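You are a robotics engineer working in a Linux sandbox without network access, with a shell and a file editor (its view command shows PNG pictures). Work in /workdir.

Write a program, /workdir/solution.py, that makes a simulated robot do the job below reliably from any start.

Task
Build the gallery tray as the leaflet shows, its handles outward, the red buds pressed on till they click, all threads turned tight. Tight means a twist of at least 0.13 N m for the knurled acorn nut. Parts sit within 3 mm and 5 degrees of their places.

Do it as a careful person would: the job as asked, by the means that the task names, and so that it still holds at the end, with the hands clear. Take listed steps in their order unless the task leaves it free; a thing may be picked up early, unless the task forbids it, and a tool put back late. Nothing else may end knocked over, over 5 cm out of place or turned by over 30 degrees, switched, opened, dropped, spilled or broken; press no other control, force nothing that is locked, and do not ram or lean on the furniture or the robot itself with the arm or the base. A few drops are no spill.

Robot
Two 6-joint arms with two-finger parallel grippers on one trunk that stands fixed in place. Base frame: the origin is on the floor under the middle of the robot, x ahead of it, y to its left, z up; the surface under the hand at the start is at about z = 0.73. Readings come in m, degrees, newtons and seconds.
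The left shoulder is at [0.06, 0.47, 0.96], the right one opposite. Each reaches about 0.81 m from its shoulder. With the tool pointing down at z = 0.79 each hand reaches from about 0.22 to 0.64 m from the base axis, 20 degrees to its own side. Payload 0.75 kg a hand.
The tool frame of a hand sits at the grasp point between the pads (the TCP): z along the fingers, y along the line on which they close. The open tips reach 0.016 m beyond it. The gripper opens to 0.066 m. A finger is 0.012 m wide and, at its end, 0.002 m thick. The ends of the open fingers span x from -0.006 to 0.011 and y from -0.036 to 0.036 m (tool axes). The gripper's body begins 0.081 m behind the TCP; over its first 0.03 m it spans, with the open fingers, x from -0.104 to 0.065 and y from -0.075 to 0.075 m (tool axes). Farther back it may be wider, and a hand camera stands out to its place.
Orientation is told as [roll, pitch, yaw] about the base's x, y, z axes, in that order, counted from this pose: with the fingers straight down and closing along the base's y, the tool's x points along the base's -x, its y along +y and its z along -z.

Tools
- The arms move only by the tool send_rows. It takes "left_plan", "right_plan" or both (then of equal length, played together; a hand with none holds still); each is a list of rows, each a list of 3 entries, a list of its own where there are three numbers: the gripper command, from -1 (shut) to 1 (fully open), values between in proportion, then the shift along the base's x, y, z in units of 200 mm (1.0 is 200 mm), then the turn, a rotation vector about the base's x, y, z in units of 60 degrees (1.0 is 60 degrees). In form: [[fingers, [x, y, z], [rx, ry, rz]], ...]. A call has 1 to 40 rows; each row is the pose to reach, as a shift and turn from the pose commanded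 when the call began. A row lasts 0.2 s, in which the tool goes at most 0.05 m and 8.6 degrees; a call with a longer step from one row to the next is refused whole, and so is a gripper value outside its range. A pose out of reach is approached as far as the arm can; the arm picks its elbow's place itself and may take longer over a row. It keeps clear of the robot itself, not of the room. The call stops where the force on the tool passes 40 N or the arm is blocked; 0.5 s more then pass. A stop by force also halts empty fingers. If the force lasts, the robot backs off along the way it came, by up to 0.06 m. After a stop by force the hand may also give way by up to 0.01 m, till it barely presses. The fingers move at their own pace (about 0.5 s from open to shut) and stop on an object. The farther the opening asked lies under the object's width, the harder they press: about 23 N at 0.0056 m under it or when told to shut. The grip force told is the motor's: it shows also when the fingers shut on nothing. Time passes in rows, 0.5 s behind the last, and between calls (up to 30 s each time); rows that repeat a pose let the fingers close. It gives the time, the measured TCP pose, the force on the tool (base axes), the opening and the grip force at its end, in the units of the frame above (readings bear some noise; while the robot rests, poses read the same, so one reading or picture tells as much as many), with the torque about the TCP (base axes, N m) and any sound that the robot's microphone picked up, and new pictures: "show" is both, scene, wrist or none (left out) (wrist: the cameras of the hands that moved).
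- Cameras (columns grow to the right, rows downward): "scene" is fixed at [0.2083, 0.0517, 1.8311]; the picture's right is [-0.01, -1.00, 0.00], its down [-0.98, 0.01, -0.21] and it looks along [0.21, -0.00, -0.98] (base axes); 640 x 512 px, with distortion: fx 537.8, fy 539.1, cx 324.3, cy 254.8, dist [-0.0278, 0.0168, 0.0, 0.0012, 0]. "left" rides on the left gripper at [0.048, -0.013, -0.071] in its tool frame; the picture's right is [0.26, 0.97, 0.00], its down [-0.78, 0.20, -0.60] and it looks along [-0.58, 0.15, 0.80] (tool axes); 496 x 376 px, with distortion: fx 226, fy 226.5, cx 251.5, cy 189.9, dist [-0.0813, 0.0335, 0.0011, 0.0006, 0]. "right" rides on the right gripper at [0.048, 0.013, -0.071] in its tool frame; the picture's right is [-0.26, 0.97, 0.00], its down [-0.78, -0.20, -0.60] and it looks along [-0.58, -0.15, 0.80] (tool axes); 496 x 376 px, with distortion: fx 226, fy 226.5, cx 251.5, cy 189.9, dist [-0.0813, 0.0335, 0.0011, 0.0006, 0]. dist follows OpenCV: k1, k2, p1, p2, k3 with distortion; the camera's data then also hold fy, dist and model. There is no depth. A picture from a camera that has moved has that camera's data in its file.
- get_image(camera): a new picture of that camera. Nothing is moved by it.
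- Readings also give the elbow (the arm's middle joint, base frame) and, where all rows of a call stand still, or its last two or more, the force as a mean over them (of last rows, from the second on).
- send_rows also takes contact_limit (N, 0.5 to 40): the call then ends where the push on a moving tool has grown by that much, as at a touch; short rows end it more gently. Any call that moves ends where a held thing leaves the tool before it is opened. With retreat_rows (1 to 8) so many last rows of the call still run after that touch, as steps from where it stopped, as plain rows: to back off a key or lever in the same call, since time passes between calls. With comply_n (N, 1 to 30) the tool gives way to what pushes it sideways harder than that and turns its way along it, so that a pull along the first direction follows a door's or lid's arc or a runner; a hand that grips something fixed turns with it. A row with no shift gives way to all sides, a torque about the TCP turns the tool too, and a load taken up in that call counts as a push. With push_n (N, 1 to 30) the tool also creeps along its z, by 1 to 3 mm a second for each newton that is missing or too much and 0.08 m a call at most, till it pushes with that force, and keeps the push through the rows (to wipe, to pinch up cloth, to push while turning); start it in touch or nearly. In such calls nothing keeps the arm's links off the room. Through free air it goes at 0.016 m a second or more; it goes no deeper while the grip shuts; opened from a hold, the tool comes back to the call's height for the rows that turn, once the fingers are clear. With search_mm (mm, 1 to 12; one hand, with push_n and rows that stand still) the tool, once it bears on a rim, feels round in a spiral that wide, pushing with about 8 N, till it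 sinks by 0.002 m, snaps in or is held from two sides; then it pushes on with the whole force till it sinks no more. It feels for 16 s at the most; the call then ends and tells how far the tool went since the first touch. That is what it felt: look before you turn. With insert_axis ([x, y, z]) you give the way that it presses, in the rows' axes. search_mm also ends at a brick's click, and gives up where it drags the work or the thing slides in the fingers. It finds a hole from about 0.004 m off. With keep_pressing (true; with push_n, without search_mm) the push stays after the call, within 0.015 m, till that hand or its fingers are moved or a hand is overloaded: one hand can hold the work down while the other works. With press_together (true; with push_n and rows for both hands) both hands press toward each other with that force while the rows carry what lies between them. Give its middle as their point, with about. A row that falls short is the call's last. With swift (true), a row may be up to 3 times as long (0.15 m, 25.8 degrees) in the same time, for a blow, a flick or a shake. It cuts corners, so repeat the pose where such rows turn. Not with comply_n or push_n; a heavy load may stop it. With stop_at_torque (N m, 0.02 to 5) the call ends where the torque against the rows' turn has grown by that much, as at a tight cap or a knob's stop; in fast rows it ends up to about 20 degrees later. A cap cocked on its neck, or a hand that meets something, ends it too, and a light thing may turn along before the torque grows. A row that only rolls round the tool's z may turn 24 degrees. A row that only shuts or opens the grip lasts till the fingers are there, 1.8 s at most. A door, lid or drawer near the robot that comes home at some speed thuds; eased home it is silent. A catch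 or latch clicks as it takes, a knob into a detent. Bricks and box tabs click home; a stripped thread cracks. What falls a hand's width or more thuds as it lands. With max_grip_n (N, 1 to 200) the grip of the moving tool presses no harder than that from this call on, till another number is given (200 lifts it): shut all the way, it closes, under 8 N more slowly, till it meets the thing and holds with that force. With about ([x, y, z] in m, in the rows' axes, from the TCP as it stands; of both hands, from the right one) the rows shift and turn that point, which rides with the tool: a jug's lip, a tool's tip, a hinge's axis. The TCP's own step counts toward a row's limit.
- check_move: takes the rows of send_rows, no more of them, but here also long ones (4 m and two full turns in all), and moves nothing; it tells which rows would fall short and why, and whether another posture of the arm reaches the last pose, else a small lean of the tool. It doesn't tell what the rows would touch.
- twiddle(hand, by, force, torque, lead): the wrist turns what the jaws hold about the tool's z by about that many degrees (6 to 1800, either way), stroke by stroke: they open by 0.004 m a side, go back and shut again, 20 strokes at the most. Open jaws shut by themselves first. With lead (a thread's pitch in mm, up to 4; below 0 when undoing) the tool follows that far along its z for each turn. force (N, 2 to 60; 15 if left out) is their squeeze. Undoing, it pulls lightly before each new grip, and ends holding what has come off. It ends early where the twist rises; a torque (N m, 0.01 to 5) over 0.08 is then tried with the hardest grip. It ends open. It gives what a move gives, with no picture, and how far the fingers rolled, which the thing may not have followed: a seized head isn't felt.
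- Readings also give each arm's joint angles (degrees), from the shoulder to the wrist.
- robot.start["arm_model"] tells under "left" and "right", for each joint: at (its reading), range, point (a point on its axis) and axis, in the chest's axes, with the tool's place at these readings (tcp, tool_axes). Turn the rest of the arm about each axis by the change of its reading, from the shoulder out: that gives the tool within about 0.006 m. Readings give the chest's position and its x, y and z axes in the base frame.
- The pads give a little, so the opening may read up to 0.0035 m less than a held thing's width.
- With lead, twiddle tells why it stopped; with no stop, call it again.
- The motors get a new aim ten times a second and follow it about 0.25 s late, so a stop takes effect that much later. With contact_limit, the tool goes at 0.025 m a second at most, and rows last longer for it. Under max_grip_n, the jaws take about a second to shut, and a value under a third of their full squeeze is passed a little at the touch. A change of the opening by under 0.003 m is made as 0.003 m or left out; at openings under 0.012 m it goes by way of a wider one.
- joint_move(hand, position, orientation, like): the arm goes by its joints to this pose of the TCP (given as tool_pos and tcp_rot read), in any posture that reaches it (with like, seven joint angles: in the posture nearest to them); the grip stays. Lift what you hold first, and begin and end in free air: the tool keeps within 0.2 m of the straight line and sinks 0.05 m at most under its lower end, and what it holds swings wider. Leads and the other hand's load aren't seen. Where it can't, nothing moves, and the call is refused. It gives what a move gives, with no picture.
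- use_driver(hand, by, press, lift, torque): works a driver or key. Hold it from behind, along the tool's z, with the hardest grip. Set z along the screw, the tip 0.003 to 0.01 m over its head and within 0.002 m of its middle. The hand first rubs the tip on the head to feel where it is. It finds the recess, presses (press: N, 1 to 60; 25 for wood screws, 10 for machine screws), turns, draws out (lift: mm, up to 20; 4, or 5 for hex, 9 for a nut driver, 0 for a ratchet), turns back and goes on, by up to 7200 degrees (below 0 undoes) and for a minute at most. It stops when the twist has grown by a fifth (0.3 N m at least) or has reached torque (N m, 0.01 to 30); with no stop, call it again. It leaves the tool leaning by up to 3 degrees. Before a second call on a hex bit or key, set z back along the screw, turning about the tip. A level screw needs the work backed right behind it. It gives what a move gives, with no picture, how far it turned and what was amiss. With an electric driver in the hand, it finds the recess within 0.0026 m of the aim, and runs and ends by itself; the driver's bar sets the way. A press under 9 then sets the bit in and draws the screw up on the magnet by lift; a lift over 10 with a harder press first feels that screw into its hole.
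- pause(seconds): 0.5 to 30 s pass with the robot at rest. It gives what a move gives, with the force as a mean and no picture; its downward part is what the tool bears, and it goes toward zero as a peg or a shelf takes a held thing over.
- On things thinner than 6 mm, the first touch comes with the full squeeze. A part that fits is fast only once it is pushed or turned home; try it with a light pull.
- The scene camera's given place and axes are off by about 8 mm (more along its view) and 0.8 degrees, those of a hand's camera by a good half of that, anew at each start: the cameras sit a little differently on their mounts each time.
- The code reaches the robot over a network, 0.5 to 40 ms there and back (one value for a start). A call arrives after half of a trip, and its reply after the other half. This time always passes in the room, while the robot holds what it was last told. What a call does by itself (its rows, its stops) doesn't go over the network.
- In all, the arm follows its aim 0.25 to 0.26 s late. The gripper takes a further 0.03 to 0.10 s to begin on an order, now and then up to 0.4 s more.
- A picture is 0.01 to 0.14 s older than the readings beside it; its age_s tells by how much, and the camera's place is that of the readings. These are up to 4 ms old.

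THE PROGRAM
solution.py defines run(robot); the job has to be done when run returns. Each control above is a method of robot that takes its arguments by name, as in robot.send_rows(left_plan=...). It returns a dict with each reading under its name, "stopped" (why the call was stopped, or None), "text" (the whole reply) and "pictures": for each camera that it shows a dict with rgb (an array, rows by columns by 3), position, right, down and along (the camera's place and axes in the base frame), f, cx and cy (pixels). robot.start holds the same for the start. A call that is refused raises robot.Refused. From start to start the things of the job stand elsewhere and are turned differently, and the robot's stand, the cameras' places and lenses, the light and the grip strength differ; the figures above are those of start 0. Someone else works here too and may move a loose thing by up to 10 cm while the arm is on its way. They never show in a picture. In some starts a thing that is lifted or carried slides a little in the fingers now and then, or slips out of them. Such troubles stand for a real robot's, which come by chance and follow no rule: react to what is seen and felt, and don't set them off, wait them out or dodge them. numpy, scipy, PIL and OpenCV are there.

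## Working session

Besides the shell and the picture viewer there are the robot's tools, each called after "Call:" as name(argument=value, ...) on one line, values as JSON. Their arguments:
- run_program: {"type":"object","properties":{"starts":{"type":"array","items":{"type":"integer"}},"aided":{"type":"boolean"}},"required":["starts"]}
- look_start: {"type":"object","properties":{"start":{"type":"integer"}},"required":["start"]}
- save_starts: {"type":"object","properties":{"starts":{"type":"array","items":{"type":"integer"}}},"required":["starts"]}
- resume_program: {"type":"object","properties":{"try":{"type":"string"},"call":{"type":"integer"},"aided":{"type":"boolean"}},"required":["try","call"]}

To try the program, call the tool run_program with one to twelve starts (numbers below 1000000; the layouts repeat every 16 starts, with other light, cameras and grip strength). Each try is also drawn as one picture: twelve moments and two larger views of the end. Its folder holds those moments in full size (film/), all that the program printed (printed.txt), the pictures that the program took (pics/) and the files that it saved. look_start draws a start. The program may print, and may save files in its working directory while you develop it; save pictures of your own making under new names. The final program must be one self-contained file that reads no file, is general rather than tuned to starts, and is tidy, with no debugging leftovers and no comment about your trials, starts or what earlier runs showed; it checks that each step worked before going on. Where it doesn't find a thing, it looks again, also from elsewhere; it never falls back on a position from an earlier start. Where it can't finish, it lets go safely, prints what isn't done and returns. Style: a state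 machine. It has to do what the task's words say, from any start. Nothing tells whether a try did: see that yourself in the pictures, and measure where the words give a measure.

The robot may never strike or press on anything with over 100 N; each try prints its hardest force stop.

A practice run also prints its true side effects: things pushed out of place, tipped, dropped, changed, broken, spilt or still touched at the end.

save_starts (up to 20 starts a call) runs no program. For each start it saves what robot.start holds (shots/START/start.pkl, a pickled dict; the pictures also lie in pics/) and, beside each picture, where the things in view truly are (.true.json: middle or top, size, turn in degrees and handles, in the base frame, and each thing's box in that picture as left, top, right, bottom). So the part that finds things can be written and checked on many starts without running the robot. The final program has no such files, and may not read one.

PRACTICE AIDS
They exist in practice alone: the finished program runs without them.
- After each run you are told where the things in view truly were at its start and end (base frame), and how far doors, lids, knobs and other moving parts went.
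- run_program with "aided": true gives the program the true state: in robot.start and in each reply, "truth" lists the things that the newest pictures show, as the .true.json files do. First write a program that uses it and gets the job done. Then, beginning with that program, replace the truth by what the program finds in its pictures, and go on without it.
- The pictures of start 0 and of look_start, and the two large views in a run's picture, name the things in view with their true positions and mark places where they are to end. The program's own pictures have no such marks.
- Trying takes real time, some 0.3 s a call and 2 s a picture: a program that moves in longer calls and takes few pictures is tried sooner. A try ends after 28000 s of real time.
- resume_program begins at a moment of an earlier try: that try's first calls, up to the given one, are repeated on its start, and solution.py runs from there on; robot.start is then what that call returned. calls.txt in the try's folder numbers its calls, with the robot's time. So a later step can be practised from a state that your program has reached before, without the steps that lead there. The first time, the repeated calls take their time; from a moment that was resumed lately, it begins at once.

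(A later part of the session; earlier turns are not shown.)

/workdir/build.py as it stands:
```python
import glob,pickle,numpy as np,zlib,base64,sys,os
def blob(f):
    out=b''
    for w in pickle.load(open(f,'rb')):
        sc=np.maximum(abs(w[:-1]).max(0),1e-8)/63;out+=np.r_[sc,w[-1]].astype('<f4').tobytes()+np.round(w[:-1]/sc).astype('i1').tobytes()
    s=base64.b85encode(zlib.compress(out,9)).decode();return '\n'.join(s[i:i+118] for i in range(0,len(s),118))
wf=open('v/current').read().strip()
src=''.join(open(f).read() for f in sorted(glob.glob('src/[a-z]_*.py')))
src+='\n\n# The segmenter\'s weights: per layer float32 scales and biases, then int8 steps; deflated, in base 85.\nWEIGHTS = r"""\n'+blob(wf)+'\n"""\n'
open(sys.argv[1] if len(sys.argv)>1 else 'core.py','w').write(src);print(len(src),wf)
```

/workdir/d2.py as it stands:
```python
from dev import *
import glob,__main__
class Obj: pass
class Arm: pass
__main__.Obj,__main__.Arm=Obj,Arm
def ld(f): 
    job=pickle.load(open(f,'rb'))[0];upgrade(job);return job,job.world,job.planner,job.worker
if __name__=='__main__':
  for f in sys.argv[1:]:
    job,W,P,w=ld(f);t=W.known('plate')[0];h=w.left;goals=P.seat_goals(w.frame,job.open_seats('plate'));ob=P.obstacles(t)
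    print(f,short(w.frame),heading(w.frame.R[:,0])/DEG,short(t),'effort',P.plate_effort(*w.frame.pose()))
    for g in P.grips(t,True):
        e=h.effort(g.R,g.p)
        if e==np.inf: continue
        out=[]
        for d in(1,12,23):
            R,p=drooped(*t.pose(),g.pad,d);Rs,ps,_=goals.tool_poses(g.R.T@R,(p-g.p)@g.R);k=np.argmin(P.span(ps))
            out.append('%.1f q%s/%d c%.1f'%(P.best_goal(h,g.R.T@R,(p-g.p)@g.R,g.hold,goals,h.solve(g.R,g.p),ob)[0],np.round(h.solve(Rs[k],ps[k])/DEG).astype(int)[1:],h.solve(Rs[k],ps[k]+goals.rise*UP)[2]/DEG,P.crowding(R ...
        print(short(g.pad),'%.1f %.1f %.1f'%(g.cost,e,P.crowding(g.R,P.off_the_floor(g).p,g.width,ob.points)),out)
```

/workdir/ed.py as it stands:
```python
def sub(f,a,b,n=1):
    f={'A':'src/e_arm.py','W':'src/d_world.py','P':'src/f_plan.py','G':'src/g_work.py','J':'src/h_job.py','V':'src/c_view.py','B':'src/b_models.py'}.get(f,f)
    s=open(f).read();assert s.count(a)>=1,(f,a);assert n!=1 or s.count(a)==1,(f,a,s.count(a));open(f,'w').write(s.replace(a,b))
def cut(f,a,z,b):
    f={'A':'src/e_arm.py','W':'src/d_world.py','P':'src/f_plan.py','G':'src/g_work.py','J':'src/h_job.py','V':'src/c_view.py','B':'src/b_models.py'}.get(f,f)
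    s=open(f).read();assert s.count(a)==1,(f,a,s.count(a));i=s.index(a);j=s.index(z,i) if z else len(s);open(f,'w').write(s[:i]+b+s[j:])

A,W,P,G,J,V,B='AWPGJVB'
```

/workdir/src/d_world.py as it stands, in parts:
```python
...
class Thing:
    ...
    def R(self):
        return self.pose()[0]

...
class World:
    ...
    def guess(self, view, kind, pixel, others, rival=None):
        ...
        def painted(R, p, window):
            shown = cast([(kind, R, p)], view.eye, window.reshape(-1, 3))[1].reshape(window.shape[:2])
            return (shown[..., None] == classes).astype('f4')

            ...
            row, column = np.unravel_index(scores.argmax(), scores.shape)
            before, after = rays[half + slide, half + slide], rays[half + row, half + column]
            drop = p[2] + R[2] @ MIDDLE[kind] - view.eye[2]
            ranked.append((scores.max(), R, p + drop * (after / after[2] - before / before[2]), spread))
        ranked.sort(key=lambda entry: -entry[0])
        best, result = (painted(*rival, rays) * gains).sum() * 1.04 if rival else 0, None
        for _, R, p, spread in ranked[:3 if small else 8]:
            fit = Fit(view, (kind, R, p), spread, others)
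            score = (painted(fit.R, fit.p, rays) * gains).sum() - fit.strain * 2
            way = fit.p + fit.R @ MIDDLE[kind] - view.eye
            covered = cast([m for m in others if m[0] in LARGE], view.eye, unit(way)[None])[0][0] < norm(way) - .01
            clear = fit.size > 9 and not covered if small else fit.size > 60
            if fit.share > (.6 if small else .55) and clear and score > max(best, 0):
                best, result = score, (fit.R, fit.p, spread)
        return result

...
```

```bash
cd /workdir; tail -2 v/w9.log; pgrep -f train.py; echo v/w9.pkl > v/current; python build.py; python th.py 038_start45:{409,411,413,417,419,421,430,432} 038_start53:{487,491,500,530} | sed 's/\[(array.*//; s/handle@\[[^]]*\]//g; s/038_start//'; cat mall.sh lab.sh; rm -f v/m.png;  C=120,60,380,260 M=rc W=6 python sv.py 038_start46 929 996 1003 1010 1012 1026
```

```text
13600 0.95 [0.3731 0.8603] 201 [108  50  25  19]
done 14236
447760 v/w9.pkl
45:409 0.8s [('', 'roll 22 pitch 8', 'handle[-0.2 -0.8 -4. ]t23/40', '0.75')] 
45:411 1.4s [('', 'roll 38 pitch 1', 'handle[ 1.9 -1.2  0.5]t38/40', '0.77')] 
45:413 0.9s [('', 'roll 40 pitch 0', 'handle[ 0.6 -0.7 -0.1]t40/40', '0.72')] 
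45:417 1.9s [('', 'roll 40 pitch 1', 'handle[ 1.8 -1.   0.1]t40/40', '0.66')] 
45:419 0.8s [('', 'roll 8 pitch 1', 'handle[-0.4 -2.9  8.1]t8/40', '0.91')] 
45:421 1.7s [('', 'roll 39 pitch -0', 'handle[ 1.5 -0.6  0.6]t39/40', '0.67')] 
45:430 1.5s [('', 'roll -94 pitch -10', 'handle[1.1 3.9 9.9]t94/93', '0.54')] 
45:432 1.2s [('', 'roll 36 pitch 1', 'handle[-0.6 11.1 -9. ]t36/93', '0.51')] 
53:487 0.5s [('', 'roll 39 pitch 0', 'handle[-1.2  0.9  0.1]t39/40', '0.88')] 
53:491 0.6s [('', 'roll 40 pitch -1', 'handle[-0.8  0.7 -0.8]t40/40', '0.71')] 
53:500 0.5s [('', 'roll -162 pitch 3', 'handle[-1.3 -0.3 -9.3]t162/40', '0.63')] 
53:530 2.9s [] 
#!/bin/bash
# mock on layouts given (default all), two at a time
L=${@:-$(seq 16 31)}; echo $L | tr ' ' '\n' | CFG='{"steps":0}' xargs -P2 -I{} sh -c 'python mock.py {} > mk/o{}.txt 2>&1'
for i in $L; do cat mk/o$i.txt | grep -v "^\[\]\|The tray is built\|(call" | cut -c1-200 | head -${N:-12}; done
#!/bin/bash
# label all runs of batch $1
ls runs | grep "^$1_" | xargs -P2 -n1 python l5.py > v/l5.log 2>&1
```

View /workdir/v/m.png

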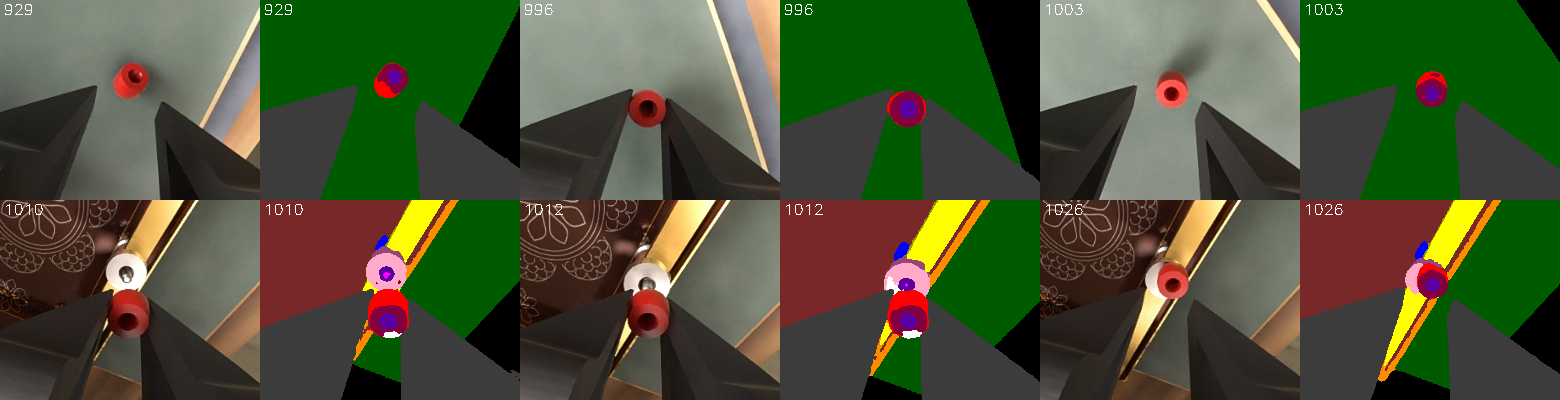

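```bash
cd /workdir; cat l5.py; (time ./mall.sh 16 18 21 28 > mk/all.txt) 2>&1 | grep real; cat mk/all.txt
```

```text
"""l5.py run... : label the snapshots of runs -> ds/"""
import os;os.environ['OMP_NUM_THREADS']=os.environ['OPENBLAS_NUM_THREADS']='1'
from l4 import *
import core,types
cv2.setNumThreads(0)
KIND={'cast foot frame':'frame','chased oblong plate':'plate','baluster':'baluster','gallery rail':'rail','scroll handle':'handle','rosette':'rosette','knurled acorn nut':'nut','enamel bud':'bud'}
MID={k:(core.CLOUDS[k].min(0)+core.CLOUDS[k].max(0))/2 for k in core.COUNT}
def mid(t): return t['p']+t['R']@MID[t['kind']]
def cam(f,d,he):
    c=object.__new__(g0.Cam);c.R,c.c,c.f,c.pp,c.d=d['R'].copy(),d['eye'].copy(),d['focal'],d['centre'],d['lens'];c.rgb=cv2.imread(f[:-3]+'png')[...,::-1].copy()
    c.he,c.name=he,d['side'];c.st={c.name+'_opening':d['opening']};c.fm=fmask(c);return c
def rigid(c,T,idx,Ls,sp,sr,pivot,extra=None):
    """move T[idx] together; returns T, score"""
    T=list(T);x0=np.zeros(6);pr=np.r_[[1/sp]*3,[1/sr]*3]**2;score=0
    for Lw in Ls:
        S=[(Pl@T[i][1].T+T[i][2],n) for i,Pl,n,k,K in samples(M,c,T,idx,c.fm if extra is None else extra) if len(Pl)]
        if sum(len(s[0]) for s in S)<8: return T,0
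        Pw,n=(np.concatenate(a) for a in zip(*S));off,w=match(c,Pw,n,Lw);g=grad(c,Pw,n);J=np.c_[g,np.cross(Pw-pivot,g)];x=np.zeros(6)
        for _ in range(3): ww=w/(1+((off-J@x)/(.3*Lw))**2);x=np.linalg.solve(J.T@(J*ww[:,None])*.5+np.diag(pr),J.T@(ww*off)*.5-pr*x0)
        x0+=x;score=np.mean(w*(abs(off-J@x)<.7))
        for i in idx: k,R,p=T[i];T[i]=(k,turn(x[3:])@R,pivot+turn(x[3:])@(p-pivot)+x[:3])
    return T,score
def blob(c,centre,r):
    ray=(allrays(c)@c.R.T);to=centre-c.c;along=ray@to;return ((to@to-along**2<r*r)&(along>0)).reshape(376,496)
def other_arm(c,side,joints,errors,opening):
    h=object.__new__(core.Hand);h.sign=-1 if side=='left' else 1;h.shoulder=np.array([.06,-h.sign*.47,.96]);h.joints,h.errors=joints,errors
    R,p=h.pose();pl=h.chain(joints+errors[:6])[3];out=np.zeros((376,496),'u1');inn=out.copy()
    def hull(m,P):
        Q=(P-c.c)@c.R;ok=(Q[:,2]>.03)&(np.hypot(Q[:,0],Q[:,1])<2.2*Q[:,2])
        if ok.sum()>2: cv2.fillConvexPoly(m,cv2.convexHull(c.pc(Q[ok]).astype('i4')),1)
    def box(lo,hi): return np.array([(x,y,z) for x in np.linspace(lo[0],hi[0],4) for y in np.linspace(lo[1],hi[1],4) for z in np.linspace(lo[2],hi[2],3)])*MM@R.T+p
    ball=unit(np.random.default_rng(0).normal(size=(40,3)));w=opening*500
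    hull(out,box((-110,-80,-170),(95,80,-50)));hull(inn,box((-25,-35,-160),(25,35,-90)))
    for s in(1,-1):
        hull(out,np.r_[box((-6,s*(w-4),10),(14,s*(w+8),20)),box((-34,s*(w-4),-85),(36,s*(w+40),-30))])
    for a,b in zip([pl[0],pl[2],pl[4]],[pl[2],pl[4],pl[5]]):
        for t in np.linspace(0,1,6)[:-1]: seg=np.r_[a+(b-a)*t+0*ball,a+(b-a)*(t+.2)+0*ball];hull(out,seg+np.r_[ball,ball]*.075);hull(inn,seg+np.r_[ball,ball]*.015)
    return out>0,inn>0
def label_run(run,only=None):
    fs=sorted(glob.glob(f'runs/{run}/snap/*.pkl'));D=[pickle.load(open(f,'rb')) for f in fs];he={d['side']:d['he'] for d in D};err={d['side']:d['errors'] for d in D}
    rows=pickle.load(open(f'runs/{run}/rows.pkl','rb')) if os.path.exists(f'runs/{run}/rows.pkl') else [];n=0;out=[]
    pool=[(d['n'],t) for d in D for t in d['things'] if t['kind'] in MID and t['parent'] not in('left','right') and (t['parent'] or t['fit'] and t['fit'][2] and t['fit'][0]>.6)]
    for j,(f,d) in enumerate(zip(fs,D)):
        name=f'{run}_{d["n"]}'
        if only and d['n'] not in only or not only and os.path.exists(f'ds/{name}.npy') or not d['truth']: continue
        c=cam(f,d,he[d['side']]);cur=[dict(t) for t in d['things'] if t['kind'] in MID];Ob=[dict(d['things'][0],ok=True)];blobs=[];boxes=[]
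        for u in d['truth']:
            k=KIND.get(u['name']);ce=np.array(u['centre'])
            if not k: continue
            t=min((t for t in cur if t['kind']==k and 'ok' not in t),key=lambda t:norm(mid(t)-ce),default=None)
            if t and norm(mid(t)-ce)<(.012 if t['parent'] in he else .006): t['ok']=True;Ob.append(t);continue
            P=[(abs(m-d['n']),i) for i,(m,t) in enumerate(pool) if t['kind']==k and norm(mid(t)-ce)<.0045 and min(abs(core.tilt_of(t['R'])/DEG-x) for x in(u['tilt'],180-u['tilt']))<8 and (k in core.RADIUS or abs((core.heading(t['R'][:,0])/DEG-u['yaw']+45)%90-45)<3)]
            if P: Ob.append(dict(pool[min(P)[1]][1],ok=True,fit=None))
            elif k in core.RADIUS or k=='handle': blobs.append((ce,.021 if k!='handle' else .068))
            else: blobs.append((ce,.175))
        for t in cur:
            if 'ok' in t: continue
            unlisted=t['kind'] in('bud','nut');t['ok']=unlisted and bool(t['parent'] or t['fit'] and t['fit'][0]>.5)
            if unlisted or not any(o['kind']==t['kind'] and norm(mid(o)-mid(t))<(.02 if t['kind'] in core.RADIUS else .1) for o in Ob): Ob.append(t)
        for m,t in pool:
            if t['kind'] in('bud','nut') and t['parent']!='frame' and m>d['n']-60 and not any(norm(mid(o)-mid(t))<.012 for o in Ob[1:]) and not any(norm(b[0]-mid(t))<.006 for b in blobs): blobs.append((mid(t),.016))
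        prep(c);T=[(t['kind'],t['R'],t['p']) for t in Ob]+fing(c);held=[i for i,t in enumerate(Ob) if t['parent'] in he];fixed=[i for i in range(len(Ob)) if i not in held and Ob[i]['ok']]
        oth='right' if d['side']=='left' else 'left';r=[x for x in rows if x[0]<d['n']]
        arm=other_arm(c,oth,np.delete(r[-1][2][oth+'_joint angles'],2)*DEG,err.get(oth,np.zeros(15)),r[-1][2][oth+'_opening']) if r else None
        fm=c.fm.copy()
        if arm: fm[arm[0]&(c.rgb.max(2)<110)]=1
        pivot=c.c+c.R[:,2]*.15;T,s0=rigid(c,T,fixed,(4,3,2),.0015,.008,pivot,fm)
        if s0<.25 and not held and not only: drop(c);continue
        tray=[i for i in fixed if Ob[i]['parent']=='frame' or Ob[i]['kind']=='frame']
        if len(tray)>1: T,_=rigid(c,T,tray,(3,2),.001,.006,T[tray[0]][2],fm)
        for i in held:
            starts=[T[i]];k=Ob[i]['kind']
            if Ob[i]['parent']==d['side']:
                for e in D[max(j-3,0):j+4]:
                    starts+=[(k,d['R']@e['R'].T@t['R'],d['eye']+d['R']@e['R'].T@(t['p']-e['eye'])) for t in e['things'] if e is not d and e['side']==d['side'] and t['id']==Ob[i]['id'] and t['parent']==d['side'] and t['fit'] and t['fit'][2]]
            pv=T[-1][2]+T[-1][1][:,2]*.012 if Ob[i]['parent']==d['side'] else mid(Ob[i]);C=[rigid(c,T[:i]+[s]+T[i+1:],[i],(4,3,2,1.5),.001,.04 if k in core.RADIUS else .015,pv,fm) for s in starts[:4]];T=max(C,key=lambda x:x[1])[0]
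        keep=c.fm;c.fm=fm;T,q=tight(M,c,T,range(len(Ob)));c.fm=keep
        lim={'mat':.3,'plate':.3,'frame':.35,'baluster':.38,'rail':.42};good_tray=sum(q[i][0]*q[i][1] for i in tray if i in q)>.45*sum(q[i][1] for i in tray if i in q)>25
        bad=[i for i,o in enumerate(Ob) if not o['ok'] or q.get(i,(1,0))[0]<lim.get(o['kind'],.45)*(.5 if i in tray and good_tray else 1)]
        L,W=finish(M,c,T,len(Ob),bad);own=(L==FINGER)
        rd=cv2.erode((red(c)&(c.rgb[...,0]>2*c.rgb[...,1].astype(int))&(L==MAT)).astype('u1'),np.ones((3,3)));L[(cv2.dilate(rd,np.ones((9,9)))>0)&~own&(L!=BUD_SIDE)]=255
        for ce,r in blobs: L[blob(c,ce,r)&~own]=255
        if arm:
            dark=cv2.erode(((c.rgb.max(2)<125)&(c.rgb.max(2).astype(int)-c.rgb.min(2)<14)).astype('u1'),np.ones((5,5)))>0
            L[arm[0]&~own]=255;L[arm[1]|arm[0]&dark&(W<0)]=FINGER
        out.append((name,c,L,' '.join(f'{Ob[i]["kind"][:4]}{"*"*(i in held)}:{q.get(i,(0,))[0]:.2f}' for i in range(len(Ob)) if i in q and(i in bad or i in held))))
        if not only: store(name,c,L);out=[];n+=1
    return out or n
if __name__=='__main__':
    if sys.argv[1]=='show':
        import mont,sv;ims=[]
        for a in sys.argv[2:]:
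            run,ns=a.split(':')
            for name,c,L,txt in label_run(run,[int(x) for x in ns.split(',')]):
                im=sv.edges(c.rgb,L);im[L==255]=(im[L==255]*.6+np.array([100,0,100])).astype('u1');im=im[...,::-1].copy();cv2.putText(im,name[9:]+' '+txt,(3,14),0,.4,(255,255,255));ims.append(im)
        mont.mont(ims,4,'v/m.png')
    else:
        for run in sys.argv[1:]: t=time.time();print(run,label_run(run),round(time.time()-t),flush=True)
real	3m15.533s
# 16
  MOCK 288 hand in floor -0.005690468132821147
  MOCK 830 left hits bud -2.2
  MOCK 831 left hits bud -1.3
  MOCK 843 hand in floor -0.0021069607444955674
state done calls 893 sim 1278s real 106s cpu 104s setbacks 0
# 18
  MOCK 67 left hits frame -1.2
  MOCK 105 left hits frame -10.8
  MOCK 106 left hits frame -8.2
  MOCK 293 hand in floor -0.004882977091602347
  MOCK 833 left hits frame -1.6
  MOCK 833 left hits bud -3.6
  MOCK 834 left hits bud -3.0
  MOCK 879 left hits bud -1.8
  MOCK 880 left hits bud -1.2
state done calls 894 sim 1261s real 94s cpu 92s setbacks 0
# 21
  MOCK 91 left hits frame -1.2
  MOCK 129 left hits frame -10.8
  MOCK 130 left hits frame -7.6
  MOCK 293 hand in floor -0.005024479703103046
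state done calls 902 sim 1293s real 97s cpu 94s setbacks 0
# 28
  MOCK 273 hand in floor -0.005408528830266879
  MOCK 796 left hits bud -1.3
state done calls 845 sim 1192s real 89s cpu 87s setbacks 0
```

```bash
cd /workdir; python - <<'E'
from ed import *
sub(W,"""            score = (painted(fit.R, fit.p, rays) * gains).sum() - fit.strain * 2
""","""            score = (painted(fit.R, fit.p, rays) * gains).sum() * (1 if small or R[2, 2] > .5 else .9) - fit.strain * 2
""")
E
python build.py; python th.py 038_start53:500 | cut -c1-120; echo '{"setbacks":25,"seconds":2700,"steps":0}' > cfg.json; (nohup sh -c 'for i in $(seq 200); do echo $(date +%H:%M) $(free -m | awk "/Mem/{print \$3}") $(ls -d runs/040* 2>/dev/null | wc -l); sleep 120; done' > v/mem.log 2>&1 &)
```

```text
447799 v/w9.pkl
038_start53:500 0.5s [('handle@[390  13 739]', 'roll 31 pitch -4', 'handle[-2.1  0.4 -3.5]t31/40', '0.68')] [(array([412
```

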